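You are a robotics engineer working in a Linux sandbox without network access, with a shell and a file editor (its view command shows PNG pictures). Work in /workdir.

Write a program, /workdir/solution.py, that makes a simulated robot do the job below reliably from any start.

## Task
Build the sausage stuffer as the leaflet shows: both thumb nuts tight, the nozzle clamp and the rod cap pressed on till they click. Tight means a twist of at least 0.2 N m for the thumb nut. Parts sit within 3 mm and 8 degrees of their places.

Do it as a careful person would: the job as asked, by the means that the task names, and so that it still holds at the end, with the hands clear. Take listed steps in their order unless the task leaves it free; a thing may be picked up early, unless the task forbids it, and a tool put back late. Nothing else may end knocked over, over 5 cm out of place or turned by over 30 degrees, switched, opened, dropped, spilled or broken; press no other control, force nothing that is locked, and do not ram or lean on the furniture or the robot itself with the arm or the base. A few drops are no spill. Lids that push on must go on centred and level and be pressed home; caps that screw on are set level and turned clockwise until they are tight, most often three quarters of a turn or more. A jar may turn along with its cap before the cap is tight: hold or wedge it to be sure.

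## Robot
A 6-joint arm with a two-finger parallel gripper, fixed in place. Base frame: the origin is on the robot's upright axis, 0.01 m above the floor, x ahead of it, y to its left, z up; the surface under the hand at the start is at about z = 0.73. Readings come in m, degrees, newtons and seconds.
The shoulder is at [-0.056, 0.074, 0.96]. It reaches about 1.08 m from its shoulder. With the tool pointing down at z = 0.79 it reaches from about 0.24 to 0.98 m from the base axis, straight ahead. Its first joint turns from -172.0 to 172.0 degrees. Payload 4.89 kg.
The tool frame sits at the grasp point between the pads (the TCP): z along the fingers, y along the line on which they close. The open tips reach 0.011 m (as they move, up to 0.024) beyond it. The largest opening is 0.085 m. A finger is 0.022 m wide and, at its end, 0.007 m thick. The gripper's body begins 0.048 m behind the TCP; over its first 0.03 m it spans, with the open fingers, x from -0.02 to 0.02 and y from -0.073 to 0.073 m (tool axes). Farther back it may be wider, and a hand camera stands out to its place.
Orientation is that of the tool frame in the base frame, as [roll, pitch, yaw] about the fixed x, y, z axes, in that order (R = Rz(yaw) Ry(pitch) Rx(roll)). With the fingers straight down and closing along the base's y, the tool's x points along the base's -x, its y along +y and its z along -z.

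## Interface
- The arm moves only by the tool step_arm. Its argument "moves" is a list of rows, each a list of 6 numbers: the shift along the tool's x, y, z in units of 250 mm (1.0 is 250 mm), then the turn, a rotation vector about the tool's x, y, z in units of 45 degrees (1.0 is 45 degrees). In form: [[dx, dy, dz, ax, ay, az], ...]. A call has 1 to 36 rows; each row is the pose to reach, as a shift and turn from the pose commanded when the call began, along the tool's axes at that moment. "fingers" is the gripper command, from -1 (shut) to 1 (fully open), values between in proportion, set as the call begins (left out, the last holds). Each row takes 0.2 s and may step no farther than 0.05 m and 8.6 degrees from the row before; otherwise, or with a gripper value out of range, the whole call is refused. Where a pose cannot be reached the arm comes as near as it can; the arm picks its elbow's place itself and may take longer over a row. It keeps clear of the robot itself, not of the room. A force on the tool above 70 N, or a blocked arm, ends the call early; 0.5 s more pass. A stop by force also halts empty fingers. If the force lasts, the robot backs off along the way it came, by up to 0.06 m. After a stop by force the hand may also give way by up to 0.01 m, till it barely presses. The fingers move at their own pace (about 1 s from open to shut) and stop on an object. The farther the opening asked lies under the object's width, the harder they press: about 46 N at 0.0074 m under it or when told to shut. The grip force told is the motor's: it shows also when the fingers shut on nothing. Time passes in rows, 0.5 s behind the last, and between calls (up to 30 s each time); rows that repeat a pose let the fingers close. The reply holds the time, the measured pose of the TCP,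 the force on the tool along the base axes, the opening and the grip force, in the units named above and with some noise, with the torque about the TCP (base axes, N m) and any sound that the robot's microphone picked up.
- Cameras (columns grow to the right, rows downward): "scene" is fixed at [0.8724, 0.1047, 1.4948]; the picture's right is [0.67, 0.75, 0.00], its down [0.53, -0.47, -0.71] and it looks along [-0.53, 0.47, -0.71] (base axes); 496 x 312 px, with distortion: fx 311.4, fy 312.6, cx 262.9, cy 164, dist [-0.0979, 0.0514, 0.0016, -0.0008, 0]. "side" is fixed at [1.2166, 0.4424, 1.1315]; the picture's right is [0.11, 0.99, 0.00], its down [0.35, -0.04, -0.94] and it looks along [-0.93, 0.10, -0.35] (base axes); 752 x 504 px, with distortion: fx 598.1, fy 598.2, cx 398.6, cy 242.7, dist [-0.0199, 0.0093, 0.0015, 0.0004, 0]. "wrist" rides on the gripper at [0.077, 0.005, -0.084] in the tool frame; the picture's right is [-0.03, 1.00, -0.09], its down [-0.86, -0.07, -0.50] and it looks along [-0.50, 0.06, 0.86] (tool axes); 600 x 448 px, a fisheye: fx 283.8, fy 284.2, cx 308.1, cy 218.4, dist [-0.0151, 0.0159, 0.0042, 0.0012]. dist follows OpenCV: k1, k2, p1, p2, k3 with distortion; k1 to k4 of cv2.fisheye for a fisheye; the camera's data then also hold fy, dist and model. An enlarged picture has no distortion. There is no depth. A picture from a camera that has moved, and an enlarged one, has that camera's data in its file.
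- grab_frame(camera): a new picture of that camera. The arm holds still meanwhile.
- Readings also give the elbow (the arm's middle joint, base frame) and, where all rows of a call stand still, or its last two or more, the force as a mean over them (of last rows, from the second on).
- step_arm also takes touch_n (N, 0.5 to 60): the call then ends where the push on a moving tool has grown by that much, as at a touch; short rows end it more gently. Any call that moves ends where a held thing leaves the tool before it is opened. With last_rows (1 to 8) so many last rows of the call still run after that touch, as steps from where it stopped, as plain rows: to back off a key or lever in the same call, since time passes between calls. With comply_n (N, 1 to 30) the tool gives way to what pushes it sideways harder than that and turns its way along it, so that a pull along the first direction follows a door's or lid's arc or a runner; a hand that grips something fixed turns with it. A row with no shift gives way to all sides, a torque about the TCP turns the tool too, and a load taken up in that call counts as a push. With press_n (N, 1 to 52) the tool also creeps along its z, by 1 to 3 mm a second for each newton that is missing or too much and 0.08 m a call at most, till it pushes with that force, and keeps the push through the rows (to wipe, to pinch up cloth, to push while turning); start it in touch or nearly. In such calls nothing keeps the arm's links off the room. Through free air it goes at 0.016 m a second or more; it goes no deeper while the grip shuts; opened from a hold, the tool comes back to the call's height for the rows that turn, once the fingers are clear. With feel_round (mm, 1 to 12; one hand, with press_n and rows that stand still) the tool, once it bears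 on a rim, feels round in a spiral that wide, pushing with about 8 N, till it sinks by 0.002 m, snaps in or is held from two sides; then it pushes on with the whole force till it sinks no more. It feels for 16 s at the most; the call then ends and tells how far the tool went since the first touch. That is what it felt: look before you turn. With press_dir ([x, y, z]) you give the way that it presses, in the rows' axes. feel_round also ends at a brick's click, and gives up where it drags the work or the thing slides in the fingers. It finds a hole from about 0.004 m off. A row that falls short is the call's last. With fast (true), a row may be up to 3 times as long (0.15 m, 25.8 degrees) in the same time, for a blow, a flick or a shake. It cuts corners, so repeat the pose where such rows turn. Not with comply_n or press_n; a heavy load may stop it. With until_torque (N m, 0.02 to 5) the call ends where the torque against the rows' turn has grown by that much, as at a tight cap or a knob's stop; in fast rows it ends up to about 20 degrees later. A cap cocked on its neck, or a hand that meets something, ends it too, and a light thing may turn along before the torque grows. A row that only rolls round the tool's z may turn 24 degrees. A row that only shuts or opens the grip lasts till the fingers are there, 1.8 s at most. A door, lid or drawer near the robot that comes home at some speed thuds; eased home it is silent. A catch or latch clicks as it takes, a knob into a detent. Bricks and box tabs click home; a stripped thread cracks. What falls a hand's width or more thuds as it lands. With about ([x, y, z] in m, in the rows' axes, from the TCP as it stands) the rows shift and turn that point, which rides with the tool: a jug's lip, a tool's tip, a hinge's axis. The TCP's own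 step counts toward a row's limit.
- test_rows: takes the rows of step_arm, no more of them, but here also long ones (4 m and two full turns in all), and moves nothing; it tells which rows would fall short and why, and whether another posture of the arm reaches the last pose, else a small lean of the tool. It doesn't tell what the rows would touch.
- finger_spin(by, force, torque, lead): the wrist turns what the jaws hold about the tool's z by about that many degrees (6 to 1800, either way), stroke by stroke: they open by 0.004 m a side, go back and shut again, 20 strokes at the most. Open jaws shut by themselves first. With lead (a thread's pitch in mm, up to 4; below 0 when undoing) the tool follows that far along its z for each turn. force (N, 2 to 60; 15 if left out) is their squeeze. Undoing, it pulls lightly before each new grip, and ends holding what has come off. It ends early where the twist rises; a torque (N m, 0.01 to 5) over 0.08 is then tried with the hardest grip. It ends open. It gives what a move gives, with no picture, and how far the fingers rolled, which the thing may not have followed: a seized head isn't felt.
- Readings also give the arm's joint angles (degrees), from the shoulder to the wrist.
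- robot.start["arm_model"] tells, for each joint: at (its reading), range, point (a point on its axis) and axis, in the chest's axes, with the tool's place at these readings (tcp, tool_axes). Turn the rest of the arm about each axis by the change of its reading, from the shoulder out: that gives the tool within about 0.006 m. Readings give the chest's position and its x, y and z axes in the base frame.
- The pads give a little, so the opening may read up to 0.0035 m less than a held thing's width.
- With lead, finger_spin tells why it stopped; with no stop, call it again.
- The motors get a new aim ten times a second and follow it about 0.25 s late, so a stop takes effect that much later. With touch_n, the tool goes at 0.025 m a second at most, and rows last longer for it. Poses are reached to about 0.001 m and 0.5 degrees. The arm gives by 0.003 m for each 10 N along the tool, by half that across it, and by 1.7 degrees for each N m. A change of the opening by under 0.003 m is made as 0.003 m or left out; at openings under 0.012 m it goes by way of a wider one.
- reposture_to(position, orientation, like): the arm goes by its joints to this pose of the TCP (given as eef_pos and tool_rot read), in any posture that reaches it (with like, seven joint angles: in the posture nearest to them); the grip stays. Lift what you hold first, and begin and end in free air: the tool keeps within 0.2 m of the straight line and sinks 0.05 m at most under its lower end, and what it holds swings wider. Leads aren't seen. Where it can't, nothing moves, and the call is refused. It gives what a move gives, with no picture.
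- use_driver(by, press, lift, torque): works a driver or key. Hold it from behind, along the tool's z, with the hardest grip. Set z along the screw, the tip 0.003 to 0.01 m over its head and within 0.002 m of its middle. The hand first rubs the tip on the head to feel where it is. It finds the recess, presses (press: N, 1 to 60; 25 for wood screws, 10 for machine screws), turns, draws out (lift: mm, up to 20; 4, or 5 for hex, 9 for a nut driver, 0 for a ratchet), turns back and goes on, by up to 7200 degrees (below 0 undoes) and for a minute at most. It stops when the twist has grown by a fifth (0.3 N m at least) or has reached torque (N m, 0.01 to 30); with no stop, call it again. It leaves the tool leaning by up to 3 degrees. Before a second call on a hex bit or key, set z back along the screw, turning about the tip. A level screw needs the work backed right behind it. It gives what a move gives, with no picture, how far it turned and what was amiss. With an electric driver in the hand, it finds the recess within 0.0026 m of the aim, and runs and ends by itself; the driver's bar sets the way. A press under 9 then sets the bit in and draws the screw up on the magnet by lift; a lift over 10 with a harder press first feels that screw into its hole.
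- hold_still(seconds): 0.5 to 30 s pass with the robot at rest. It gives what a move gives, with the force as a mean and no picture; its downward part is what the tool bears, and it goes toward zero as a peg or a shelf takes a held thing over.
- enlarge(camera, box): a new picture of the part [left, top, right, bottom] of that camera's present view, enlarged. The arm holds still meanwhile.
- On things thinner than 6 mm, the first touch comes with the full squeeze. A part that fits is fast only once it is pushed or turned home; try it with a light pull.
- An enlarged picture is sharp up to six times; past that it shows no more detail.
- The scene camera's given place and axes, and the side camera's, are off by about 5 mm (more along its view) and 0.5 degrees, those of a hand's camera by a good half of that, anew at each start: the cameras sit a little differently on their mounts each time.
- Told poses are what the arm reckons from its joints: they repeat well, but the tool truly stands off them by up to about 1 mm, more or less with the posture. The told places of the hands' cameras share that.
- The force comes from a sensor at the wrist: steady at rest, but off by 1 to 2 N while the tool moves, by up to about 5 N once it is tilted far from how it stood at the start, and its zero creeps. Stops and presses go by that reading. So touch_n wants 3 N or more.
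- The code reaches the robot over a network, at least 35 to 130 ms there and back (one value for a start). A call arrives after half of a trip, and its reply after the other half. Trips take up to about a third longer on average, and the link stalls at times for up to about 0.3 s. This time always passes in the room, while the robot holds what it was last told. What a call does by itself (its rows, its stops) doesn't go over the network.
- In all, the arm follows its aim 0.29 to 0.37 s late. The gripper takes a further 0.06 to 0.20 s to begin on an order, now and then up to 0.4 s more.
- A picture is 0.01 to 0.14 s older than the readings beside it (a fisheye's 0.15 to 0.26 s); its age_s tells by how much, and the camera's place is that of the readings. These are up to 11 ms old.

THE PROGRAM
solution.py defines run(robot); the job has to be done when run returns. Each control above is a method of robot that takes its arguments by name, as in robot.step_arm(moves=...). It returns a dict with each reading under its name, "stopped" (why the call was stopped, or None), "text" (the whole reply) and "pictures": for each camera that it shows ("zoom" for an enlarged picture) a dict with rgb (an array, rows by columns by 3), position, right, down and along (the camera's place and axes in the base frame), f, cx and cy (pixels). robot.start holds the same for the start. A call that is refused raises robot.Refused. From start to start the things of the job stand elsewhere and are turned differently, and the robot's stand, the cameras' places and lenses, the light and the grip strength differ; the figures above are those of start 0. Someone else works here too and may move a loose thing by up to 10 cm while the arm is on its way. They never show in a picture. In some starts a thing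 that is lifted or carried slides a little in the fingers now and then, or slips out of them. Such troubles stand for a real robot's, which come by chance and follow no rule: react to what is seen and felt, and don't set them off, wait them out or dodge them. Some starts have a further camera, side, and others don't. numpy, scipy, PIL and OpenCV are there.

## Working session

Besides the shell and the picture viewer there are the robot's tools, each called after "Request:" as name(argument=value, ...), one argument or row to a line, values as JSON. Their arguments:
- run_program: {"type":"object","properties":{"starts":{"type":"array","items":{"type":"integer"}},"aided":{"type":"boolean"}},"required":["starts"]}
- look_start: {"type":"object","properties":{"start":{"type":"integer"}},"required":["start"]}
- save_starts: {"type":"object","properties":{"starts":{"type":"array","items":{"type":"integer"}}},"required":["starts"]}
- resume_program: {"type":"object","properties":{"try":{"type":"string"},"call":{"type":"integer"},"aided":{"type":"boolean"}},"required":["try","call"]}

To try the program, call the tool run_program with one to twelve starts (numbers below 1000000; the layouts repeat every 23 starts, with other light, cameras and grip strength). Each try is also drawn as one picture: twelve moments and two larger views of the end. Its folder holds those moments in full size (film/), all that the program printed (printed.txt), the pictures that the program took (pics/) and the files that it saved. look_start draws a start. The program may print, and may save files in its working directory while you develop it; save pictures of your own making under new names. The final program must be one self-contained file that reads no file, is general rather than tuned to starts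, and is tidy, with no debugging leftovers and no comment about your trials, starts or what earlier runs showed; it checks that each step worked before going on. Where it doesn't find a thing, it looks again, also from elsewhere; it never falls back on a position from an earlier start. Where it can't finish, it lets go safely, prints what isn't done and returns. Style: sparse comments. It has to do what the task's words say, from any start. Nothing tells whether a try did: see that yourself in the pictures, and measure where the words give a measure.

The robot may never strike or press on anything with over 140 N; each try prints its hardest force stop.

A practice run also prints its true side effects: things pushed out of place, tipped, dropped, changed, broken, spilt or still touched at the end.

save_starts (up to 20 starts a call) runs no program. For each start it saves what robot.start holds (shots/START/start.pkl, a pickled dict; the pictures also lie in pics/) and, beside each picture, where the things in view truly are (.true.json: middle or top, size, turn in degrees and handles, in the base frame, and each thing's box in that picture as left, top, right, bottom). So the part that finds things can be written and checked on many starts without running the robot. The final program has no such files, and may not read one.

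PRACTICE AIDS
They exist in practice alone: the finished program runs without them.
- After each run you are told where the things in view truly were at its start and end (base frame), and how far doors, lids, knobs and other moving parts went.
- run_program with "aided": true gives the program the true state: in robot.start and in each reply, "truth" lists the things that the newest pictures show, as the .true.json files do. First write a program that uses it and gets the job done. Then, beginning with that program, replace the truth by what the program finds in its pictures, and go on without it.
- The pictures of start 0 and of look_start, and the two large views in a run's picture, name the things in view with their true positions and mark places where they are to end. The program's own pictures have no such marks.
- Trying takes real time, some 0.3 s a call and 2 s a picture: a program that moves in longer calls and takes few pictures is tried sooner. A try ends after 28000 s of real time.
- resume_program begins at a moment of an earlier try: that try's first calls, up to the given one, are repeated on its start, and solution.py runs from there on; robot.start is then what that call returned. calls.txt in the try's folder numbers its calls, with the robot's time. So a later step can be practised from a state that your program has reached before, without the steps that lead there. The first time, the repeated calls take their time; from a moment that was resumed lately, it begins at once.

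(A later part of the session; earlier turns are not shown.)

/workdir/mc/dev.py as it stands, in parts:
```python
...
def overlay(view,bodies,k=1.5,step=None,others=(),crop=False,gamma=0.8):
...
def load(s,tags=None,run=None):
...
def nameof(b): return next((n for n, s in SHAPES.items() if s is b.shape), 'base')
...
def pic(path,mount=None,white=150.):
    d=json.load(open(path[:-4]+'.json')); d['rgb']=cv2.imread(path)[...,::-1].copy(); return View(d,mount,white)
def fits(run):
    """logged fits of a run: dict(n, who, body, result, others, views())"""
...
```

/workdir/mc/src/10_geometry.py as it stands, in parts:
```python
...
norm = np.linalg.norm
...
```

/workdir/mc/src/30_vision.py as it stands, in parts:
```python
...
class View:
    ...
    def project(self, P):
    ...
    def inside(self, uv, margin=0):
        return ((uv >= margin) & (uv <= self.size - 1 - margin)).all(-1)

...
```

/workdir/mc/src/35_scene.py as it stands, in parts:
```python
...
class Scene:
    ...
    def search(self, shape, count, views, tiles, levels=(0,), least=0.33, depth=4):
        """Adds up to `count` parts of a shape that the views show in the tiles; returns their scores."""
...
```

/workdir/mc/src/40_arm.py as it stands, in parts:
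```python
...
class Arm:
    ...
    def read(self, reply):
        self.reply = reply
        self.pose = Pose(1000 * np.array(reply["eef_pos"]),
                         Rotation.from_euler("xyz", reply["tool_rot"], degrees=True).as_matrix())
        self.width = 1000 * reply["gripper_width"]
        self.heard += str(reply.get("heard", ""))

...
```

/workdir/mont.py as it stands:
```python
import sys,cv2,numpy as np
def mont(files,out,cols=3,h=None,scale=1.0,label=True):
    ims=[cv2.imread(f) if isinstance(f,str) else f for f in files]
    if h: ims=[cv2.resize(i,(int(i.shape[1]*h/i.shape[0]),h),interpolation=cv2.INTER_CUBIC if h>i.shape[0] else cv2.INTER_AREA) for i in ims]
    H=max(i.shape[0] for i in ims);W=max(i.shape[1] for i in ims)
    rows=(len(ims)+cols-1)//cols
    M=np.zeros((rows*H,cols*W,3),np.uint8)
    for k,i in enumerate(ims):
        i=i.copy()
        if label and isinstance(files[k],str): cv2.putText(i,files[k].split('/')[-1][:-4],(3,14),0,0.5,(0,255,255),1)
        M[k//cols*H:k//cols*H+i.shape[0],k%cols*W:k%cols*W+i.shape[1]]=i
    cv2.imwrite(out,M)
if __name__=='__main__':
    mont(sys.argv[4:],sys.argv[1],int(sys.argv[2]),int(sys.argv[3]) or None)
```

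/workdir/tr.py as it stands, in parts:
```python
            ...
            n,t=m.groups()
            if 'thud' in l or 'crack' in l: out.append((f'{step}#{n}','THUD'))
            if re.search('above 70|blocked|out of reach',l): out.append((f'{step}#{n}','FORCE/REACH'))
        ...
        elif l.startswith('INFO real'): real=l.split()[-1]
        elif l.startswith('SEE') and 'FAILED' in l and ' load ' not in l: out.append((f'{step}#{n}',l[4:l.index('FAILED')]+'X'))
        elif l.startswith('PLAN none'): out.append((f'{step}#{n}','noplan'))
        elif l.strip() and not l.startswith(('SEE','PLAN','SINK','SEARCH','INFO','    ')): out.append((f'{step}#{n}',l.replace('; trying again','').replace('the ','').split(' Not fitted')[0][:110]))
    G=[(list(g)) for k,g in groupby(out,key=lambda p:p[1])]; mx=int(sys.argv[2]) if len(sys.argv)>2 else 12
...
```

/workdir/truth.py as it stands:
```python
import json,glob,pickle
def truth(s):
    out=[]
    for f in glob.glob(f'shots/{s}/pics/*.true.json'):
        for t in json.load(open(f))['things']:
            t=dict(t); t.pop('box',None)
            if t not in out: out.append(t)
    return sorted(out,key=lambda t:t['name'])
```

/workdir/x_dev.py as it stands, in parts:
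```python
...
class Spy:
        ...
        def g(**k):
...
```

Request:
run_program(
  starts=[69,70,71,72,73,74,75,76,92,94,96,97],
)

```text
start 69: the program ran to its end; ended at 4005 s after 1338 calls; force stops 0; side effects: none; picture: runs/018_start69/film.png
truly, at the start (base frame, m): barrel gasket middle [0.197, 0.692, 0.749], turned 5.0 degrees; stuffer piston middle [0.521, 0.718, 0.816], turned 50.0 degrees; piston seal middle [0.64, 0.73, 0.75], turned 5.0 degrees; piston disc middle [0.048, 0.563, 0.747], turned -92.0 degrees; steel barrel middle [0.085, 0.701, 0.784], turned -52.0 degrees; spacer sleeve middle [0.63, 0.523, 0.774], turned 62.0 degrees; spacer sleeve middle [0.341, 0.436, 0.766], turned -27.0 degrees; stuffer yoke middle [0.579, 0.632, 0.752], turned 178.0 degrees; guide bush middle [0.691, 0.529, 0.749], turned 176.0 degrees; steel washer middle [0.514, 0.508, 0.748], turned 5.0 degrees; steel washer middle [0.565, 0.514, 0.748], turned -168.0 degrees; rubber buffer middle [0.267, 0.458, 0.745], turned 6.0 degrees; palm grip middle [0.206, 0.53, 0.747], turned 137.0 degrees; white nozzle middle [0.092, 0.508, 0.777], turned 75.0 degrees; yellow nozzle middle [0.16, 0.426, 0.768], turned -14.0 degrees; blue nozzle middle [0.064, 0.445, 0.777], turned -3.0 degrees
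truly, at the end (base frame, m): barrel gasket middle [0.197, 0.692, 0.749], turned 5.0 degrees; stuffer piston middle [0.126, 0.527, 0.816], turned 96.0 degrees; piston seal middle [0.64, 0.73, 0.75], turned 5.0 degrees; piston disc middle [0.048, 0.563, 0.747], turned -92.0 degrees; steel barrel middle [0.085, 0.701, 0.784], turned -52.0 degrees; spacer sleeve middle [0.63, 0.523, 0.774], turned 62.0 degrees; spacer sleeve middle [0.188, 0.588, 0.774], turned -12.0 degrees; stuffer yoke middle [0.579, 0.632, 0.752], turned 178.0 degrees; guide bush middle [0.691, 0.529, 0.749], turned 176.0 degrees; steel washer middle [0.514, 0.508, 0.748], turned 5.0 degrees; steel washer middle [0.565, 0.514, 0.748], turned -168.0 degrees; rubber buffer middle [0.267, 0.458, 0.745], turned 6.0 degrees; palm grip middle [0.206, 0.53, 0.747], turned 137.0 degrees; white nozzle middle [0.379, 0.558, 0.765], turned -178.0 degrees; yellow nozzle middle [0.16, 0.426, 0.768], turned -14.0 degrees; blue nozzle middle [0.064, 0.445, 0.777], turned -3.0 degrees

start 70: the program ran to its end; ended at 1947 s after 1013 calls; force stops 0; side effects: stuffer sleeve1 on the floor; picture: runs/018_start70/film.png
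truly, at the start (base frame, m): barrel gasket middle [0.391, 0.555, 0.757], turned -1.0 degrees; stuffer piston middle [0.728, 0.569, 0.824], turned -12.0 degrees; piston seal middle [0.838, 0.553, 0.758], turned -1.0 degrees; piston disc middle [0.269, 0.469, 0.755], turned -138.0 degrees; steel barrel middle [0.238, 0.636, 0.788], turned -89.0 degrees; spacer sleeve middle [0.517, 0.286, 0.773], turned -15.0 degrees; spacer sleeve middle [0.924, 0.397, 0.773], turned -153.0 degrees; stuffer yoke middle [0.807, 0.452, 0.76], turned 18.0 degrees; guide bush middle [0.567, 0.329, 0.756], turned 31.0 degrees; steel washer middle [0.691, 0.343, 0.755], turned -1.0 degrees; steel washer middle [0.743, 0.342, 0.755], turned -1.0 degrees; rubber buffer middle [0.889, 0.35, 0.753], turned -9.0 degrees; palm grip middle [0.349, 0.44, 0.755], turned 126.0 degrees; white nozzle middle [0.276, 0.33, 0.784], turned -176.0 degrees; yellow nozzle middle [0.34, 0.288, 0.776], turned -178.0 degrees; blue nozzle middle [0.342, 0.343, 0.784], turned 162.0 degrees
truly, at the end (base frame, m): barrel gasket middle [0.563, 0.499, 0.793], turned -19.0 degrees; stuffer piston middle [0.564, 0.498, 0.883], turned 55.0 degrees; piston seal middle [0.564, 0.498, 0.817], turned 56.0 degrees; piston disc middle [0.564, 0.499, 0.829], turned -47.0 degrees; steel barrel middle [0.564, 0.498, 0.841], turned -133.0 degrees; spacer sleeve middle [0.615, -0.613, 0.007], turned -170.0 degrees; spacer sleeve middle [0.632, 0.498, 0.851], turned -1.0 degrees; stuffer yoke middle [0.807, 0.452, 0.76], turned 18.0 degrees; guide bush middle [0.567, 0.329, 0.756], turned 31.0 degrees; steel washer middle [0.691, 0.343, 0.755], turned -1.0 degrees; steel washer middle [0.743, 0.342, 0.755], turned -1.0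 degrees; rubber buffer middle [0.889, 0.35, 0.753], turned -9.0 degrees; palm grip middle [0.349, 0.44, 0.755], turned 126.0 degrees; white nozzle middle [0.563, 0.405, 0.773], turned 178.0 degrees; yellow nozzle middle [0.34, 0.288, 0.776], turned -178.0 degrees; blue nozzle middle [0.303, 0.362, 0.784], turned 107.0 degrees

start 71: the program ran to its end; ended at 2882 s after 1481 calls; force stops 0; side effects: stuffer piston was dropped, not set down; picture: runs/018_start71/film.png
truly, at the start (base frame, m): barrel gasket middle [0.302, 0.576, 0.752], turned 5.0 degrees; stuffer piston middle [0.638, 0.624, 0.819], turned 128.0 degrees; piston seal middle [0.75, 0.62, 0.753], turned 5.0 degrees; piston disc middle [0.141, 0.472, 0.748], turned 97.0 degrees; steel barrel middle [0.198, 0.578, 0.787], turned 138.0 degrees; spacer sleeve middle [0.536, 0.34, 0.768], turned 95.0 degrees; spacer sleeve middle [0.499, 0.39, 0.777], turned 31.0 degrees; stuffer yoke middle [0.718, 0.523, 0.754], turned -156.0 degrees; guide bush middle [0.786, 0.425, 0.751], turned -104.0 degrees; steel washer middle [0.624, 0.398, 0.75], turned 6.0 degrees; steel washer middle [0.678, 0.399, 0.75], turned -1.0 degrees; rubber buffer middle [0.633, 0.343, 0.739], turned -55.0 degrees; palm grip middle [0.38, 0.37, 0.75], turned -107.0 degrees; white nozzle middle [0.28, 0.406, 0.779], turned 155.0 degrees; yellow nozzle middle [0.325, 0.459, 0.779], turned -10.0 degrees; blue nozzle middle [0.221, 0.46, 0.779], turned -110.0 degrees
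truly, at the end (base frame, m): barrel gasket middle [0.481, 0.535, 0.788], turned 28.0 degrees; stuffer piston middle [0.481, 0.536, 0.879], turned 116.0 degrees; piston seal middle [0.481, 0.536, 0.812], turned 51.0 degrees; piston disc middle [0.481, 0.536, 0.825], turned 40.0 degrees; steel barrel middle [0.481, 0.535, 0.837], turned 161.0 degrees; spacer sleeve middle [0.55, 0.542, 0.846], turned 115.0 degrees; spacer sleeve middle [0.412, 0.529, 0.846], turned 36.0 degrees; stuffer yoke middle [0.481, 0.536, 0.888], turned -175.0 degrees; guide bush middle [0.48, 0.536, 0.893], turned -86.0 degrees; steel washer middle [0.55, 0.542, 0.895], turned -38.0 degrees; steel washer middle [0.412, 0.53, 0.895], turned -39.0 degrees; rubber buffer middle [0.48, 0.536, 0.91], turned -91.0 degrees; palm grip middle [0.481, 0.536, 0.937], turned -98.0 degrees; white nozzle middle [0.49, 0.442, 0.768], turned 5.0 degrees; yellow nozzle middle [0.413, 0.457, 0.791], turned -5.0 degrees; blue nozzle middle [0.562, 0.472, 0.791], turned -30.0 degrees

start 72: the simulator could not run this start; take another

start 73: the simulator could not run this start; take another

start 74: the program ran to its end; ended at 2382 s after 1137 calls; force stops 0; side effects: none; picture: runs/018_start74/film.png
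truly, at the start (base frame, m): barrel gasket middle [0.363, 0.593, 0.754], turned -2.0 degrees; stuffer piston middle [0.709, 0.591, 0.822], turned 163.0 degrees; piston seal middle [0.815, 0.576, 0.755], turned -2.0 degrees; piston disc middle [0.198, 0.477, 0.752], turned -109.0 degrees; steel barrel middle [0.242, 0.613, 0.789], turned 67.0 degrees; spacer sleeve middle [0.744, 0.361, 0.78], turned -33.0 degrees; spacer sleeve middle [0.516, 0.347, 0.78], turned 95.0 degrees; stuffer yoke middle [0.779, 0.483, 0.757], turned -174.0 degrees; guide bush middle [0.838, 0.434, 0.754], turned 101.0 degrees; steel washer middle [0.662, 0.369, 0.753], turned -178.0 degrees; steel washer middle [0.711, 0.37, 0.753], turned 158.0 degrees; rubber buffer middle [0.577, 0.325, 0.746], turned 127.0 degrees; palm grip middle [0.381, 0.469, 0.752], turned -95.0 degrees; white nozzle middle [0.36, 0.323, 0.773], turned 80.0 degrees; yellow nozzle middle [0.604, 0.363, 0.782], turned -45.0 degrees; blue nozzle middle [0.425, 0.321, 0.773], turned -66.0 degrees
truly, at the end (base frame, m): barrel gasket middle [0.536, 0.53, 0.791], turned -24.0 degrees; stuffer piston middle [0.535, 0.53, 0.882], turned -146.0 degrees; piston seal middle [0.536, 0.529, 0.815], turned 70.0 degrees; piston disc middle [0.536, 0.53, 0.827], turned -26.0 degrees; steel barrel middle [0.382, 0.524, 0.785], turned -84.0 degrees; spacer sleeve middle [0.744, 0.361, 0.78], turned -33.0 degrees; spacer sleeve middle [0.516, 0.347, 0.78], turned 95.0 degrees; stuffer yoke middle [0.779, 0.483, 0.757], turned -174.0 degrees; guide bush middle [0.838, 0.434, 0.754], turned 101.0 degrees; steel washer middle [0.662, 0.369, 0.753], turned -178.0 degrees; steel washer middle [0.711, 0.37, 0.753], turned 158.0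 degrees; rubber buffer middle [0.577, 0.325, 0.746], turned 127.0 degrees; palm grip middle [0.403, 0.438, 0.752], turned -90.0 degrees; white nozzle middle [0.532, 0.434, 0.77], turned 178.0 degrees; yellow nozzle middle [0.604, 0.363, 0.782], turned -45.0 degrees; blue nozzle middle [0.425, 0.321, 0.773], turned -66.0 degrees

start 75: the simulator could not run this start; take another

start 76: the program ran to its end; ended at 2347 s after 1110 calls; force stops 0; side effects: stuffer palm was dropped, not set down; picture: runs/018_start76/film.png
truly, at the start (base frame, m): barrel gasket middle [0.438, 0.64, 0.757], turned -4.0 degrees; stuffer piston middle [0.808, 0.631, 0.825], turned -152.0 degrees; piston seal middle [0.894, 0.612, 0.758], turned -4.0 degrees; piston disc middle [0.313, 0.582, 0.755], turned -8.0 degrees; steel barrel middle [0.299, 0.671, 0.792], turned 169.0 degrees; spacer sleeve middle [0.599, 0.436, 0.782], turned 153.0 degrees; spacer sleeve middle [0.944, 0.336, 0.774], turned -86.0 degrees; stuffer yoke middle [0.839, 0.498, 0.757], turned 147.0 degrees; guide bush middle [0.893, 0.345, 0.751], turned 83.0 degrees; steel washer middle [0.73, 0.404, 0.755], turned -8.0 degrees; steel washer middle [0.788, 0.405, 0.755], turned 18.0 degrees; rubber buffer middle [0.966, 0.446, 0.744], turned -146.0 degrees; palm grip middle [0.417, 0.52, 0.755], turned 111.0 degrees; white nozzle middle [0.374, 0.449, 0.785], turned -101.0 degrees; yellow nozzle middle [0.346, 0.376, 0.776], turned -100.0 degrees; blue nozzle middle [0.261, 0.417, 0.785], turned 117.0 degrees
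truly, at the end (base frame, m): barrel gasket middle [0.613, 0.573, 0.794], turned -25.0 degrees; stuffer piston middle [0.613, 0.574, 0.886], turned -159.0 degrees; piston seal middle [0.612, 0.575, 0.818], turned 85.0 degrees; piston disc middle [0.613, 0.575, 0.831], turned 17.0 degrees; steel barrel middle [0.612, 0.575, 0.843], turned 100.0 degrees; spacer sleeve middle [0.682, 0.569, 0.853], turned 151.0 degrees; spacer sleeve middle [0.543, 0.579, 0.853], turned -56.0 degrees; stuffer yoke middle [0.613, 0.575, 0.895], turned -4.0 degrees; guide bush middle [0.613, 0.575, 0.901], turned -109.0 degrees; steel washer middle [0.682, 0.57, 0.903], turned 40.0 degrees; steel washer middle [0.543, 0.58, 0.903], turned -15.0 degrees; rubber buffer middle [0.612, 0.574, 0.918], turned 174.0 degrees; palm grip middle [0.433, 0.525, 0.755], turned 105.0 degrees; white nozzle middle [0.606, 0.478, 0.773], turned -6.0 degrees; yellow nozzle middle [0.346, 0.376, 0.776], turned -100.0 degrees; blue nozzle middle [0.261, 0.418, 0.785], turned 117.0 degrees

start 92: the program ran to its end; ended at 1573 s after 729 calls; force stops 0; side effects: stuffer sleeve2 on the floor; picture: runs/018_start92/film.png
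truly, at the start (base frame, m): barrel gasket middle [0.197, 0.692, 0.749], turned 5.0 degrees; stuffer piston middle [0.521, 0.718, 0.816], turned 50.0 degrees; piston seal middle [0.64, 0.73, 0.75], turned 5.0 degrees; piston disc middle [0.048, 0.563, 0.747], turned -92.0 degrees; steel barrel middle [0.085, 0.701, 0.784], turned -52.0 degrees; spacer sleeve middle [0.63, 0.523, 0.774], turned 62.0 degrees; spacer sleeve middle [0.341, 0.436, 0.766], turned -27.0 degrees; stuffer yoke middle [0.579, 0.632, 0.752], turned 178.0 degrees; guide bush middle [0.691, 0.529, 0.749], turned 176.0 degrees; steel washer middle [0.514, 0.508, 0.748], turned 5.0 degrees; steel washer middle [0.565, 0.514, 0.748], turned -168.0 degrees; rubber buffer middle [0.267, 0.458, 0.745], turned 6.0 degrees; palm grip middle [0.206, 0.53, 0.747], turned 137.0 degrees; white nozzle middle [0.092, 0.508, 0.777], turned 75.0 degrees; yellow nozzle middle [0.16, 0.426, 0.768], turned -14.0 degrees; blue nozzle middle [0.064, 0.445, 0.777], turned -3.0 degrees
truly, at the end (base frame, m): barrel gasket middle [0.373, 0.651, 0.785], turned -5.0 degrees; stuffer piston middle [0.374, 0.651, 0.875], turned 55.0 degrees; piston seal middle [0.374, 0.652, 0.809], turned -5.0 degrees; piston disc middle [0.374, 0.652, 0.821], turned -29.0 degrees; steel barrel middle [0.374, 0.652, 0.833], turned -91.0 degrees; spacer sleeve middle [0.441, 0.657, 0.843], turned 105.0 degrees; spacer sleeve middle [0.38, 0.24, -0.001], turned -69.0 degrees; stuffer yoke middle [0.122, 0.593, 0.744], turned -90.0 degrees; guide bush middle [0.691, 0.529, 0.749], turned 176.0 degrees; steel washer middle [0.614, 0.52, 0.74], turned -45.0 degrees; steel washer middle [0.565, 0.514, 0.748], turned -168.0 degrees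; rubber buffer middle [0.267, 0.458, 0.745], turned 6.0 degrees; palm grip middle [0.206, 0.53, 0.747], turned 137.0 degrees; white nozzle middle [0.382, 0.558, 0.765], turned -175.0 degrees; yellow nozzle middle [0.16, 0.426, 0.768], turned -14.0 degrees; blue nozzle middle [0.064, 0.445, 0.777], turned -3.0 degrees

start 94: the program ran to its end; ended at 3867 s after 1452 calls; force stops 0; side effects: stuffer bush was dropped, not set down; picture: runs/018_start94/film.png
truly, at the start (base frame, m): barrel gasket middle [0.302, 0.576, 0.752], turned 5.0 degrees; stuffer piston middle [0.638, 0.624, 0.819], turned 128.0 degrees; piston seal middle [0.75, 0.62, 0.753], turned 5.0 degrees; piston disc middle [0.141, 0.472, 0.748], turned 97.0 degrees; steel barrel middle [0.198, 0.578, 0.787], turned 138.0 degrees; spacer sleeve middle [0.536, 0.34, 0.768], turned 95.0 degrees; spacer sleeve middle [0.499, 0.39, 0.777], turned 31.0 degrees; stuffer yoke middle [0.718, 0.523, 0.754], turned -156.0 degrees; guide bush middle [0.786, 0.425, 0.751], turned -104.0 degrees; steel washer middle [0.624, 0.398, 0.75], turned 6.0 degrees; steel washer middle [0.678, 0.399, 0.75], turned -1.0 degrees; rubber buffer middle [0.633, 0.343, 0.739], turned -55.0 degrees; palm grip middle [0.38, 0.37, 0.75], turned -107.0 degrees; white nozzle middle [0.28, 0.406, 0.779], turned 155.0 degrees; yellow nozzle middle [0.325, 0.459, 0.779], turned -10.0 degrees; blue nozzle middle [0.221, 0.46, 0.779], turned -110.0 degrees
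truly, at the end (base frame, m): barrel gasket middle [0.481, 0.537, 0.788], turned 27.0 degrees; stuffer piston middle [0.48, 0.537, 0.879], turned 119.0 degrees; piston seal middle [0.479, 0.537, 0.812], turned -15.0 degrees; piston disc middle [0.48, 0.537, 0.825], turned 26.0 degrees; steel barrel middle [0.48, 0.537, 0.837], turned 52.0 degrees; spacer sleeve middle [0.412, 0.53, 0.846], turned 106.0 degrees; spacer sleeve middle [0.549, 0.544, 0.846], turned 37.0 degrees; stuffer yoke middle [0.48, 0.537, 0.888], turned -175.0 degrees; guide bush middle [0.48, 0.537, 0.893], turned -98.0 degrees; steel washer middle [0.508, 0.624, 0.742], turned -124.0 degrees; steel washer middle [0.678, 0.399, 0.75], turned -1.0 degrees; rubber buffer middle [0.633, 0.343, 0.739], turned -55.0 degrees; palm grip middle [0.38, 0.37, 0.75], turned -107.0 degrees; white nozzle middle [0.488, 0.443, 0.768], turned 6.0 degrees; yellow nozzle middle [0.706, 0.5, 0.779], turned -15.0 degrees; blue nozzle middle [0.221, 0.46, 0.779], turned -110.0 degrees

start 96: the program ran to its end; ended at 1714 s after 780 calls; force stops 0; side effects: stuffer washer1 was dropped, not set down; picture: runs/018_start96/film.png
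truly, at the start (base frame, m): barrel gasket middle [0.242, 0.733, 0.754], turned 5.0 degrees; stuffer piston middle [0.559, 0.778, 0.821], turned 177.0 degrees; piston seal middle [0.686, 0.775, 0.755], turned 5.0 degrees; piston disc middle [0.147, 0.633, 0.752], turned -93.0 degrees; steel barrel middle [0.122, 0.809, 0.786], turned 1.0 degrees; spacer sleeve middle [0.467, 0.486, 0.771], turned 142.0 degrees; spacer sleeve middle [0.618, 0.602, 0.78], turned 49.0 degrees; stuffer yoke middle [0.645, 0.679, 0.757], turned 5.0 degrees; guide bush middle [0.532, 0.491, 0.745], turned 35.0 degrees; steel washer middle [0.564, 0.548, 0.753], turned 0.0 degrees; steel washer middle [0.614, 0.559, 0.753], turned 7.0 degrees; rubber buffer middle [0.448, 0.546, 0.75], turned 105.0 degrees; palm grip middle [0.186, 0.465, 0.749], turned -61.0 degrees; white nozzle middle [0.063, 0.612, 0.773], turned 89.0 degrees; yellow nozzle middle [0.127, 0.523, 0.782], turned -80.0 degrees; blue nozzle middle [0.267, 0.504, 0.782], turned 165.0 degrees
truly, at the end (base frame, m): barrel gasket middle [0.419, 0.695, 0.79], turned -16.0 degrees; stuffer piston middle [0.419, 0.694, 0.881], turned 166.0 degrees; piston seal middle [0.418, 0.695, 0.814], turned 27.0 degrees; piston disc middle [0.419, 0.695, 0.827], turned 82.0 degrees; steel barrel middle [0.419, 0.695, 0.839], turned -32.0 degrees; spacer sleeve middle [0.35, 0.688, 0.848], turned 149.0 degrees; spacer sleeve middle [0.487, 0.7, 0.848], turned 55.0 degrees; stuffer yoke middle [0.418, 0.693, 0.89], turned 5.0 degrees; guide bush middle [0.419, 0.693, 0.895], turned 41.0 degrees; steel washer middle [0.495, 0.678, 0.757], turned 142.0 degrees; steel washer middle [0.144, 0.659, 0.745], turned -30.0 degrees; rubber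 buffer middle [0.193, 0.642, 0.75], turned 33.0 degrees; palm grip middle [0.186, 0.465, 0.749], turned -61.0 degrees; white nozzle middle [0.428, 0.6, 0.77], turned -175.0 degrees; yellow nozzle middle [0.127, 0.523, 0.782], turned -80.0 degrees; blue nozzle middle [0.267, 0.504, 0.782], turned 165.0 degrees

start 97: the program ran to its end; ended at 3065 s after 1490 calls; force stops 0; side effects: none; picture: runs/018_start97/film.png
truly, at the start (base frame, m): barrel gasket middle [0.363, 0.593, 0.754], turned -2.0 degrees; stuffer piston middle [0.709, 0.591, 0.822], turned 163.0 degrees; piston seal middle [0.815, 0.576, 0.755], turned -2.0 degrees; piston disc middle [0.198, 0.477, 0.752], turned -109.0 degrees; steel barrel middle [0.242, 0.613, 0.789], turned 67.0 degrees; spacer sleeve middle [0.744, 0.361, 0.78], turned -33.0 degrees; spacer sleeve middle [0.516, 0.347, 0.78], turned 95.0 degrees; stuffer yoke middle [0.779, 0.483, 0.757], turned -174.0 degrees; guide bush middle [0.838, 0.434, 0.754], turned 101.0 degrees; steel washer middle [0.662, 0.369, 0.753], turned -178.0 degrees; steel washer middle [0.711, 0.37, 0.753], turned 158.0 degrees; rubber buffer middle [0.577, 0.325, 0.746], turned 127.0 degrees; palm grip middle [0.381, 0.469, 0.752], turned -95.0 degrees; white nozzle middle [0.36, 0.323, 0.773], turned 80.0 degrees; yellow nozzle middle [0.604, 0.363, 0.782], turned -45.0 degrees; blue nozzle middle [0.425, 0.321, 0.773], turned -66.0 degrees
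truly, at the end (base frame, m): barrel gasket middle [0.535, 0.53, 0.791], turned -11.0 degrees; stuffer piston middle [0.536, 0.53, 0.882], turned 174.0 degrees; piston seal middle [0.537, 0.53, 0.815], turned 9.0 degrees; piston disc middle [0.282, 0.443, 0.752], turned -2.0 degrees; steel barrel middle [0.242, 0.613, 0.789], turned 67.0 degrees; spacer sleeve middle [0.744, 0.361, 0.78], turned -33.0 degrees; spacer sleeve middle [0.516, 0.347, 0.78], turned 95.0 degrees; stuffer yoke middle [0.779, 0.483, 0.757], turned -174.0 degrees; guide bush middle [0.838, 0.434, 0.754], turned 101.0 degrees; steel washer middle [0.662, 0.369, 0.753], turned -178.0 degrees; steel washer middle [0.711, 0.37, 0.753], turned 158.0 degrees; rubber buffer middle [0.577, 0.325, 0.746], turned 127.0 degrees; palm grip middle [0.381, 0.469, 0.752], turned -95.0 degrees; white nozzle middle [0.531, 0.435, 0.77], turned 177.0 degrees; yellow nozzle middle [0.604, 0.363, 0.782], turned -45.0 degrees; blue nozzle middle [0.425, 0.321, 0.773], turned -66.0 degrees
```

```bash
cd /workdir
sed -i "s/elif l.strip() and not l.startswith(('SEE'/elif l.startswith('INJECT'): out.append((f'{step}#{n}','INJ'))\n        elif 'injected' in l: pass\n        elif l.strip() and not l.startswith(('SEE'/; s/and ' load ' not in l/and ' load ' not in l and not (out and ' over ' in l and out[-1][1]=='INJ')/; s/if 'thud' in l or 'crack' in l:/if 'crack' in l:/" tr.py; python3 tr.py 018 18 | cut -c1-900; cat mc1.txt mc2.txt | wc -l; cat mc1.txt mc2.txt | grep -c FAIL
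```

```text
== start69 t=4005 real=9795: [1#128] INJ [1#221] noplan x72 [1#307] clamp: there is no way to bring part to its place [1#335] noplan x72 [1#421] clamp: there is no way to bring part to its place [1#449] noplan x72 [1#535] clamp: there is no way to bring part to its place [1#563] noplan x72 [1#649] clamp: there is no way to bring part to its place [1#677] noplan x72 [1#763] clamp: there is no way to bring part to its place [1#791] noplan x72 [1#877] clamp: there is no way to bring part to its place [1#905] noplan x72 [1#991] clamp: there is no way to bring part to its place [1#1019] noplan x72 ... [1#1333] clamp: there is no way to bring part to its place [1#1333] Stopped: clamp could not be fitted.
== start70 t=1947 real=6301: [1#94] INJ x2 [3#340] noplan x20 [7#495] INJ [8#670] inspect sleeve X x4 [8#1006] Stopped: dev time limit.
== start71 t=2882 real=5864: [1#124] INJ [1#217] noplan [2#276] gasket: part slipped out of fingers [2#305] over gasket X [3#397] INJ x9 [19#1475] The sausage stuffer is built.
== start72 t=1464 real=2942: [0#66] INJ x4 [9#692] inspect yoke X
== start73 t=505 real=1364: [0#75] INJ [0#150] inspect white nozzle X x2 [0#259] Stopped: dev time limit.
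== start74 t=2382 real=5101: [0#66] INJ x3 [3#441] noplan x10 [4#494] INJ [4#590] seal: part slipped out of fingers [4#617] over seal X [6#748] INJ [6#845] barrel: hand touched something on its way down x2 [6#912] barrel: fingers missed part [6#942] barrel: hand touched something on its way down x3 [6#1039] barrel: fingers missed part [6#1070] barrel: hand touched something on its way down x3 [6#1132] Stopped: barrel could not be fitted.
== start76 t=2347 real=5865: [0#74] noplan [4#218] FORCE/REACH [4#218] seal: arm was stopped on its way [4#253] FORCE/REACH [4#253] seal: arm was stopped on its way [5#316] INJ x2 [13#737] nut: part slipped out of fingers [13#764] over nut X [15#887] INJ x2 [16#1104] Stopped: dev time limit.
== start92 t=1573 real=7605: [0#68] INJ x3 [8#469] inspect sleeve X x2 [8#645] noplan x46 [8#694] sleeve: part is no longer where it was [8#723] inspect sleeve X [8#723] Stopped: dev time limit.
== start94 t=3867 real=9471: [10#333] INJ x2 [11#478] washer: part slipped out of fingers [11#506] over washer X [11#565] noplan x72 [11#651] washer: there is no way to bring part to its place [11#678] noplan x72 [11#765] washer: there is no way to bring part to its place [11#792] noplan x72 [11#879] washer: there is no way to bring part to its place [11#906] noplan x72 [11#995] washer: there is no way to bring part to its place [11#1022] noplan x72 [11#1108] washer: there is no way to bring part to its place [11#1135] noplan x72 [11#1222] washer: there is no way to bring part to its place [11#1249] noplan x72 ... [11#1447] washer: there is no way to bring part to its place [11#1447] Stopped: washer could not be fitted.
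== start96 t=1714 real=5455: [5#210] INJ [5#306] disc: part is no longer where it was [5#331] inspect disc X [9#492] INJ x3 [11#661] noplan x28 [11#687] washer: part is no longer where it was [11#716] noplan x18 [11#745] washer: part is no longer where it was [11#774] inspect washer X [11#774] Stopped: dev time limit.
== start97 t=3065 real=5168: [3#222] INJ x3 [5#562] noplan x56 [5#632] disc: there is no way to bring part to its place [5#656] noplan x56 [5#726] disc: there is no way to bring part to its place [5#750] noplan x56 [5#820] disc: there is no way to bring part to its place [5#844] noplan x56 [5#915] disc: there is no way to bring part to its place [5#939] noplan x56 [5#1010] disc: there is no way to bring part to its place [5#1035] noplan x56 [5#1105] disc: there is no way to bring part to its place [5#1129] noplan x56 [5#1199] disc: there is no way to bring part to its place [5#1224] noplan x56 ... [5#1485] disc: there is no way to bring part to its place [5#1485] Stopped: disc could not be fitted.
328
26
```

```bash
cd /workdir && cat > slips.py <<'E'
import sys,glob,re,numpy as np
for d in sorted(glob.glob('runs/01[4-9]*')+glob.glob('runs/02*')):
    try: L=open(d+'/log.txt').read().split('\n')
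    except: continue
    step='';g=None;nt=0
    for l in L:
        if l.startswith('STEP'): step=' '.join(l.split()[1:3])
        m=re.match(r'  #(\d+) t(\d+) (\S+) .*?p\[([^]]*)\].* w([\d.]+) g(\d+)',l)
        if not m: continue
        p=np.array(m.group(4).split(),float)
        if 'left the tool' in l and 'fingers' not in l: print(d[5:],step,'take',nt,'dt',int(m.group(2))-g[0],'dz',round(p[2]-g[1][2]),'dxy',round(np.linalg.norm((p-g[1])[:2])),re.search('row \d+',l).group(0),'of',m.group(3),'thud'*('thud' in l),'g',g[2])
        if 'fingers' in l and float(m.group(5))>1.5 and int(m.group(6))>4: g=(int(m.group(2)),p,m.group(6)); nt+=1
E
python3 slips.py; cat mc1.txt mc2.txt | grep FAIL | sed -E 's/\[.[a-z].*//; s/FAIL the(re is)? //' | sort -k3n | cut -c1-100
```

```text
014_start0 10 bush take 9 dt 5 dz 246 dxy 214 row 13 of 24 thud g 44
017_start24 9 yoke take 11 dt 3 dz 200 dxy 1 row 6 of 21 thud g 31
017_start25 4 seal take 5 dt 3 dz 140 dxy 1 row 4 of 22  g 96
017_start30 2 gasket take 4 dt 4 dz 206 dxy 1 row 6 of 19  g 76
017_start49 15 buffer take 16 dt 5 dz 243 dxy 220 row 13 of 22 thud g 12
017_start51 11 washer take 13 dt 5 dz 197 dxy 75 row 10 of 21 thud g 36
017_start6 9 yoke take 10 dt 3 dz 212 dxy 1 row 5 of 20 thud g 49
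018_start71 2 gasket take 5 dt 4 dz 182 dxy 0 row 5 of 19  g 33
018_start74 4 seal take 10 dt 2 dz 20 dxy 0 row 5 of 5  g 34
018_start76 13 nut take 18 dt 5 dz 199 dxy 212 row 12 of 20 thud g 74
018_start94 11 washer take 13 dt 11 dz 177 dxy 159 row 4 of 4 thud g 25
214 s0 1 clamp at [43, -115, 9] tilt 90: no way to bring the part to its 
233 s0 1 clamp at [112, -121, 9] tilt 90: no way to bring the part to its 
306 s6 1 clamp at [73, -130, 9] tilt 90: no way to bring the part to its 
156 s7 2 gasket at [-13, 22, 15] tilt 0: no way to bring the part to its 
129 s4 7 sleeve at [128, -20, 9] tilt 90: no free way for the arm 
361 s6 7 sleeve at [131, -63, 9] tilt 90: no way to bring the part to its 
130 s6 9 yoke at [124, -40, 18] tilt 90: no way to bring the part to its 
151 s6 9 yoke at [221, -69, 18] tilt 90: no way to bring the part to its 
165 s5 9 yoke at [250, -25, 18] tilt 90: no way to bring the part to its 
169 s7 9 yoke at [194, 44, 6] tilt 0: no way to bring the part to its 
189 s3 9 yoke at [155, -10, 18] tilt 90: no way to bring the part to its 
221 s3 9 yoke at [198, 6, 18] tilt 90: no way to bring the part to its 
235 s5 9 yoke at [230, -105, 18] tilt 90: no way to bring the part to its 
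237 s6 9 yoke at [150, 8, 18] tilt 90: no way to bring the part to its 
243 s7 9 yoke at [125, -4, 18] tilt 90: no way to bring the part to its 
376 s3 9 yoke at [206, -64, 18] tilt 90: no way to bring the part to its 
212 s0 11 washer at [122, -32, 1] tilt 0: no way to bring the part to its 
259 s2 11 washer at [124, -55, 1] tilt 0: no way to bring the part to its 
423 s4 11 washer at [120, -9, 1] tilt 0: no way to bring the part to its 
327 s3 12 washer at [-119, 53, 2] tilt 0: no way to bring the part to its 
379 s5 12 washer at [24, -122, 2] tilt 0: no way to bring the part to its 
422 s2 12 washer at [117, -56, 1] tilt 0: no way to bring the part to its 
315 s5 15 buffer at [-36, -119, 14] tilt 90: no way to bring the part to its 
338 s4 15 buffer at [-22, -120, 7] tilt 0: no way to bring the part to its 
194 s7 17 cap at [19, -127, 10] tilt 90: no way to bring the part to its 
350 s3 17 cap at [128, 1, 10] tilt 107: no way to bring the part to its /workdir/slips.py:11: SyntaxWarning: invalid escape sequence '\d'
  if 'left the tool' in l and 'fingers' not in l: print(d[5:],step,'take',nt,'dt',int(m.group(2))-g[0],'dz',round(p[2]-g[1][2]),'dxy',round(np.linalg.norm((p-g[1])[:2])),re.search('row \d+',l).group(0),'of',m.group(3),'thud'*('thud' in l),'g',g[2])
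```

```bash
cd /workdir && ./sl 018_start76 212 218 200; grep -E "^PLAN seal" runs/018_start76/log.txt; echo; grep -E "^(SEARCH|SEE inspect|INJ)" runs/018_start73/log.txt | tail -8 | cut -c1-170; echo;  grep -E "^(SEARCH|SEE inspect|INJ)" runs/018_start72/log.txt | tail -4 | cut -c1-170; echo; grep -E "^(SEARCH barrel|SEE inspect barrel|INJECT barrel|PLAN barrel)" runs/018_start74/log.txt | head -12 | cut -c1-170; echo; grep -E "^(SEARCH disc|SEE inspect disc|INJECT disc|PLAN disc)" runs/018_start9[67]/log.txt -h| head -22 | cut -c1-170
```

```text
 #213 t436 5 {tn: 6.0} p[861.4 618.4 778.6] F[0. 0. 0.2] w26.4 g0 
 #214 t438 4 {fingers: -1.0} p[861.4 618.3 778.6] F[ 0.2 -0.2 0.5] w9.6 g74 
 #215 t440 5 {tn: 15} p[860.9 618.5 798.1] F[-0.3 0. -1. ] w9.6 g74 
 #216 t445 20 p[ 755.4 603.7 1039.6] F[-0.1 -0.5 0.6] w9.6 g74 
 #217 t449 13 p[ 672. 583.3 1039.2] F[-0.6 -1.3 2. ] w9.6 g74 
 #218 t453 20 p[ 613.3 571.6 1030.1] F[-1.5 -1.7 2.7] w9.6 g74 {out of reach, approached as far as the arm can: row 14 (row 14: joint 3 at its end (1 is at the shoulder); short by 0.01 m and 0.0 degre
seal: the arm was stopped on its way; trying again
PLAN seal c13.3 g5.6 tilt -50 tip [ -7.2  -32.47   8.18] w 10.2 op 16 7.7s
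PLAN seal c13.0 g6.8 tilt -50 tip [ -7.86 -32.47   9.68] w 10.2 op 16 7.8s
PLAN seal c12.9 g6.8 tilt -50 tip [-7.86 32.47  9.68] w 10.2 op 16 10.0s

SEARCH white nozzle 1 2 1 [(0.34, [-242.0, -294.0, 18.0], 118)] 16s
SEE inspect white nozzle FAILED[149, 151] at [168.1 398.8 746.6] d[0. 0. 0.] rot[0. 0. 0.] tilt 90.7 sup 0.07 tint 0.60
SEE inspect bush [153, 155] at [531.7 491.2 745.6] d[ 0.5  0.5 -0.1] rot[-0.6 -0.4  0.8] tilt 0.0 sup 0.79 tint 0.94
SEARCH white nozzle 1 36 41 [(0.39, [189.0, 154.0, 4.0], 91)] 640s
SEARCH white nozzle 1 2 1 [(0.23, [144.0, 146.0, 24.0], 65)] 18s
SEE inspect white nozzle FAILED[209, 212] at [584.7 855.1 746.9] d[0. 0. 0.] rot[0. 0. 0.] tilt 91.3 sup 0.15 tint 0.77
SEARCH white nozzle 1 35 41 [] 703s
SEARCH white nozzle 1 35 9 [] 1637s

SEE inspect yoke FAILED[691, 693] at [513.6 496.7 775. ] d[0. 0. 0.] rot[0. 0. 0.] tilt 10.1 sup 0.12 tint 0.72
SEE inspect blue nozzle [695, 697] at [153.3 470.7 785.5] d[ 0.6 -1.9  3.9] rot[-0.2 -0.3 -0.9] tilt 0.0 sup 0.78 tint 0.90
SEARCH yoke 1 37 46 [] 1489s
SEARCH yoke 1 37 9 [(0.81, [-2.0, -1.0, 185.0], 0)] 444s

SEARCH barrel 1 25 46 [(0.71, [-307.0, 74.0, 48.0], 0)] 35s
SEE inspect barrel [738, 740] at [242.  612.7 789.9] d[0.3 0.2 0.3] rot[ 0.  -0.  -0.6] tilt 0.1 sup 0.77 tint 0.89
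PLAN barrel c7.5 g3.4 tilt -50 tip [ -8.55 -39.32  87.65] w 4.6 op 16 11.9s
INJECT barrel at [-112.   49.  296.]
SEARCH barrel 1 25 46 [(0.61, [-189.0, -51.0, 42.0], 91)] 204s
SEE inspect barrel [838, 840] at [350.6 487.1 784.9] d[-0.6 -0.2  0.6] rot[-0.4  0.5  0.2] tilt 90.1 sup 0.73 tint 0.89
PLAN barrel c7.2 g3.4 tilt 50 tip [  8.55 -39.32  87.65] w 4.6 op 16 22.7s
SEE inspect barrel [870, 872] at [351.6 487.4 785.5] d[1.  0.3 0.6] rot[-0.1  0.1  0.2] tilt 90.0 sup 0.71 tint 0.89
PLAN barrel c7.4 g3.4 tilt -50 tip [ -8.55 -39.32  87.65] w 4.6 op 16 21.2s
SEE inspect barrel [902, 904] at [359.5 487.2 785.3] d[ 7.9 -0.3 -0.2] rot[-0.9 -0.5  6.1] tilt 89.9 sup 0.71 tint 0.89
PLAN barrel c8.6 g3.9 tilt -60 tip [ -9.37 -39.32  91.24] w 4.6 op 16 31.2s
SEARCH barrel 1 2 1 [(0.74, [-182.0, -34.0, 43.0], 90)] 19s

SEARCH disc 1 26 41 [(0.6, [-290.0, -38.0, 9.0], 1)] 28s
SEE inspect disc [199, 201] at [146.2 632.7 752.5] d[-0.3  0.2  0.5] rot[-0.6 -0.1  4.1] tilt 0.3 sup 0.69 tint 0.83
PLAN disc c7.0 g3.4 tilt 40 tip [ 6.93  0.   11.7 ] w 24.8 op 16 10.8s
INJECT disc at [-289.  -38.  106.]
SEARCH disc 1 26 41 [(0.63, [-290.0, -39.0, 9.0], 1)] 30s
SEE inspect disc [301, 303] at [146.4 632.3 752.5] d[-0.1  0.8 -0.1] rot[-0.2 -0.2 13.4] tilt 0.3 sup 0.60 tint 0.96
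PLAN disc c6.9 g3.4 tilt 40 tip [ 6.93  0.   11.7 ] w 24.8 op 16 12.4s
SEARCH disc 1 2 1 [] 2s
SEE inspect disc FAILED[330, 332] at [146.5 632.4 752.5] d[0. 0. 0.] rot[0. 0. 0.] tilt 0.3 sup 0.01 tint 0.06
SEARCH disc 1 26 41 [(0.64, [-240.0, -125.0, 9.0], 0)] 37s
SEE inspect disc [373, 375] at [201.4 554.2 752.7] d[0.  0.2 0.5] rot[-0.2 -0.5  3.4] tilt 0.1 sup 0.66 tint 0.88
PLAN disc c7.2 g3.4 tilt 40 tip [ 6.93  0.   11.7 ] w 24.8 op 16 9.2s
SEARCH disc 1 25 46 [(0.68, [-347.0, -68.0, 9.0], 1)] 18s
SEE inspect disc [464, 466] at [198.2 477.5 752.5] d[-0.5  0.4  1. ] rot[ 0.1 -1.5  1.4] tilt 0.2 sup 0.63 tint 0.99
PLAN disc c7.1 g3.4 tilt 40 tip [ 6.93  0.   11.91] w 25.1 op 16 16.0s
INJECT disc at [-87.   3. 259.]
SEARCH disc 1 25 46 [(0.68, [-187.0, 52.0, 9.0], 180)] 56s
SEE inspect disc [561, 563] at [358.4 586.9 752.5] d[0.1 0.2 0.4] rot[-0.3  0.1 -0.3] tilt 179.9 sup 0.72 tint 0.99
PLAN disc c6.7 g5.4 tilt 150 tip [3.75 0.   6.97] w 70.2 op 15 2.5s
SEE inspect disc [580, 582] at [303.2 500.1 752.5] d[-0.1 -0.2 -1.7] rot[-0.  -0.6 -0.5] tilt 179.4 sup 0.73 tint 0.98
PLAN disc c6.6 g5.4 tilt 150 tip [3.75 0.   6.97] w 70.2 op 15 2.0s
SEE inspect disc [598, 600] at [282.7 444.1 752.4] d[ 1.1  0.7 -1.9] rot[ 0.  -0.2 -4.4] tilt 179.8 sup 0.69 tint 0.99
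```

```bash
cd /workdir && grep -h "out of reach" runs/018_start76/log.txt | cut -c100-500; ls runs/018_start7[235] | grep -v jpg | tr '\n' ' '; tail -3 runs/018_start72/log.txt | cut -c1-200; tail -5 runs/018_start73/log.txt | cut -c1-200; tail -2 runs/018_start73/calls.txt | cut -c1-200;  tail -2 runs/018_start72/calls.txt | cut -c1-200; grep -E "^(218|253)\b" runs/018_start76/calls.txt | cut -c1-300; python3 -c "
import pickle; s=pickle.load(open('shots/7/start.pkl','rb')); m=s['arm_model']; print(m['range'], m['at'])"; grep -h "^SEARCH" runs/018*/log.txt | awk '{t=$NF; sub("s","",t); if (t+0>200) print}' | cut -c1-100
```

```text
, approached as far as the arm can': 'row 14 (row 14: joint 3 at its end (1 is at the shoulder); short by 0.01 m and 0.0 degrees)'}
runs/018_start72: fits.pkl log.txt pics printed.txt solution.py state0.pkl state1.pkl state2.pkl state3.pkl state4.pkl state5.pkl state6.pkl state7.pkl state8.pkl state9.pkl  runs/018_start73: fits.pkl log.txt pics printed.txt solution.py state0.pkl   #748 t1464 17  p[ 522.2  562.3 1022.8] F[1.9 0.9 1.3] T[-0.11  0.26  0.04] w0.0 g48 
SEARCH yoke 1 37 46 [] 1489s
SEARCH yoke 1 37 9 [(0.81, [-2.0, -1.0, 185.0], 0)] 444s
  #256 t501 19  p[ 522.9  623.1 1084.5] F[-1.  -1.   2.5] T[ 0.12 -0.17 -0.02] w0.0 g67 
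  #259 t505 17  p[ 424.4  675.7 1009.1] F[0.9 0.3 0.7] T[-0.05  0.13  0.03] w0.0 g67 
SEARCH white nozzle 1 35 41 [] 703s
SEARCH white nozzle 1 35 9 [] 1637s
Stopped: dev time limit. Not fitted: white nozzle, clamp, gasket, piston, seal, disc, barrel, sleeve, sleeve, yoke, bush, washer, washer, nut, nut, buffer, palm grip, cap, blue nozzle, yellow nozzle.
218 452.6 s step_arm
253 538.4 s step_arm
[[-170.0, 170.0], [-95.0, 112.0], [0.0, 0.0], [2.0, 164.0], [-66.0, 273.0], [-170.0, 170.0], [-175.0, 175.0]] [59.89, 0.82, 0.0, 102.9, 103.66, 90.01, 59.94]
SEARCH sleeve 1 37 43 [(0.41, [-235.0, -361.0, 26.0], 2)] 522s
SEARCH sleeve 1 37 43 [] 532s
SEARCH sleeve 1 37 9 [] 808s
SEARCH yoke 1 25 46 [(0.79, [211.0, -44.0, 14.0], 0)] 217s
SEARCH yoke 1 25 46 [(0.38, [1.0, -87.0, 20.0], 10)] 458s
SEARCH yoke 1 37 46 [] 1489s
SEARCH yoke 1 37 9 [(0.81, [-2.0, -1.0, 185.0], 0)] 444s
SEARCH disc 1 26 41 [(0.45, [-290.0, -39.0, 9.0], 1)] 305s
SEARCH bush 1 26 41 [(0.46, [100.0, -222.0, 2.0], 1)] 303s
SEARCH bush 1 26 41 [(0.45, [100.0, -223.0, 2.0], 1)] 362s
SEARCH white nozzle 1 36 41 [(0.39, [189.0, 154.0, 4.0], 91)] 640s
SEARCH white nozzle 1 35 41 [] 703s
SEARCH white nozzle 1 35 9 [] 1637s
SEARCH barrel 1 25 46 [(0.61, [-189.0, -51.0, 42.0], 91)] 204s
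SEARCH buffer 1 38 9 [(0.71, [46.0, 12.0, 174.0], 90)] 690s
SEARCH sleeve 1 36 41 [] 417s
SEARCH sleeve 1 36 9 [(0.36, [72.0, 0.0, 126.0], 0)] 835s
SEARCH sleeve 1 26 41 [] 233s
SEARCH sleeve 1 36 41 [] 669s
SEARCH sleeve 1 36 9 [(0.5, [71.0, -1.0, 84.0], 1)] 907s
SEARCH bush 1 26 41 [(0.4, [100.0, -223.0, 2.0], 1)] 372s
SEARCH bush 1 26 41 [(0.43, [100.0, -223.0, 2.0], 1)] 315s
SEARCH bush 1 26 41 [(0.44, [100.0, -223.0, 1.0], 1)] 395stail: cannot open 'runs/018_start73/calls.txt' for reading: No such file or directory
tail: cannot open 'runs/018_start72/calls.txt' for reading: No such file or directory
```

```bash
cd /workdir && cat > inj.py <<'E'
import sys,glob,re
for d in sorted(glob.glob(f'runs/{sys.argv[1]}*')):
    try: L=open(d+'/log.txt').read().split('\n')
    except: continue
    out=[]
    for i,l in enumerate(L):
        if l.startswith('INJECT'):
            name=l[7:l.index(' at')]; r='?'
            for m in L[i+1:]:
                if m.startswith('STEP'): r='in place'; break
                if m.startswith('SEARCH '+name): r=re.sub(r'\.0\b','',m[m.index('['):]); break
                if m.startswith('SEE over') and 'FAILED' not in m: r='over'; break
            out.append(re.sub(r'[\s.]+',' ',l[7:]).replace(' at','')+'->'+r.replace(', ',' ').replace('[(','').replace(')]',''))
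    print(d[-2:],'; '.join(out))
E
python3 inj.py 018
```

```text
69 clamp [ 0 -69 87 ]->0.68 [35 -138 10] 90 137s
70 clamp [ 1 -69 87 ]->0.75 [45 -155 6] 0 56s; piston [ 68 32 304 ]->0.58 [235 49 26] 99 151s; sleeve [ -48 -224 203 ]->[] 189s
71 clamp [-314 -150 165 ]->0.82 [-318 -142 9] 90 105s; piston [ 0 -0 303 ]->over; seal [287 61 106 ]->0.8 [289 63 12] 1 36s; disc [-359 -34 143 ]->0.74 [-372 -33 5] 9 22s; yoke [247 -36 256 ]->0.89 [247 -35 14] 0 136s; bush [ 306 -146 185 ]->0.78 [306 -146 11] 0 40s; washer [ 135 -158 136 ]->0.66 [113 -156 1] 2 36s; buffer [ -1 -0 258 ]->over; palm grip [-121 -163 106 ]->0.66 [-120 -163 9] 1 36s; cap [ -0 0 259 ]->over
72 white nozzle [ 0 -98 122 ]->0.77 [-21 -133 20] 103 129s; disc [-272 -14 284 ]->0.65 [-282 -17 8] 1 39s; sleeve [ -85 -183 132 ]->0.78 [-86 -183 37] 0 34s; yoke [ 0 -1 282 ]->0.38 [1 -87 20] 10 458s
73 white nozzle [-379 -53 158 ]->0.43 [-288 -286 3] 91 181s
74 white nozzle [ -17 -107 119 ]->0.76 [-39 -131 21] 104 135s; clamp [-178 -81 164 ]->0.82 [-223 -82 7] 0 28s; piston [ 69 32 302 ]->0.62 [238 45 26] 99 199s; seal [218 76 296 ]->0.7 [246 42 9] 6 20s; barrel [-112 49 296 ]->0.61 [-189 -51 42] 91 204s
76 disc [-271 -5 260 ]->0.54 [-306 -14 10] 0 26s; yoke [ 78 -41 252 ]->0.75 [154 -39 12] 12 114s; buffer [ -0 0 256 ]->[] 54s; palm grip [-158 -51 259 ]->?
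92 white nozzle [-46 -87 118 ]->0.76 [-58 -133 21] 103 123s; sleeve [ 72 -0 241 ]->over; sleeve [ -53 -223 242 ]->0.34 [-304 -332 29] 17 173s
94 bush [ 0 1 261 ]->over; washer [ 135 -158 171 ]->0.62 [112 -158 3] 2 28s
96 disc [-289 -38 106 ]->0.63 [-290 -39 9] 1 30s; yoke [ -1 1 256 ]->over; bush [ 1 -0 260 ]->over; washer [ 85 -27 206 ]->0.59 [78 -24 14] 2 26s
97 piston [176 71 183 ]->0.55 [176 70 81] 0 19s; seal [162 44 254 ]->0.69 [224 43 7] 7 19s; disc [-87 3 259 ]->0.68 [-187 52 9] 180 56s
```

```bash
cd /workdir && export OMP_NUM_THREADS=1 && cat > t_x.py <<'E'
from dev import *
F=[f for f in fits('018_start73') if f['who']=='search' and nameof(f['body'])=='white nozzle']
f=F[1]; vs=f['views'](); b=f['result']; print(b.middle, f['others'][0].pose.p)
vs=[v for v in vs if v.inside(v.project(b.middle),-10)]
ims=[cv2.resize(overlay(v,[b],k=1),(480,480)) for v in vs[:3]]
v=pic('runs/018_start73/pics/000_scene.png'); ims.append(cv2.resize(v.rgb[...,::-1],(763,480)))
cv2.imwrite('v/a.jpg',np.hstack(ims))
E
python3 t_x.py; grep -B2 -A3 INJECT runs/018_start73/log.txt | cut -c1-200; grep thud runs/018_start73/log.txt | cut -c1-20;
```

```text
[168.1  398.81 746.59] [418.25 693.61 743.44]
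  #74 t150 2  p[ 65.7 619.5 900.9] F[-0.6  0.9  1.9] T[ 0.16 -0.1  -0.01] w20.5 g85 
  #75 t152 3 {'fingers': -0.33} p[ 65.6 619.6 933.8] F[-0.5  1.1  2.1] T[ 0.13 -0.09  0.  ] w28.8 g0 {'heard': 'thud, thud'}
INJECT white nozzle at [-379.  -53.  158.]
  #76 t154 3 {'fingers': -1.0} p[ 65.7 619.6 933.8] F[-0.4  1.2  1.8] T[ 0.11 -0.08 -0.01] w0.0 g67 {'heard': 'thud, thud, thud'}
white nozzle: injected; trying again
  #77 t155 3  p[ 65.6 619.6 933.8] F[-0.4  1.2  1.8] T[ 0.12 -0.09  0.  ] w0.0 g67 
  #75 t152 3 {'finge
  #76 t154 3 {'finge
```

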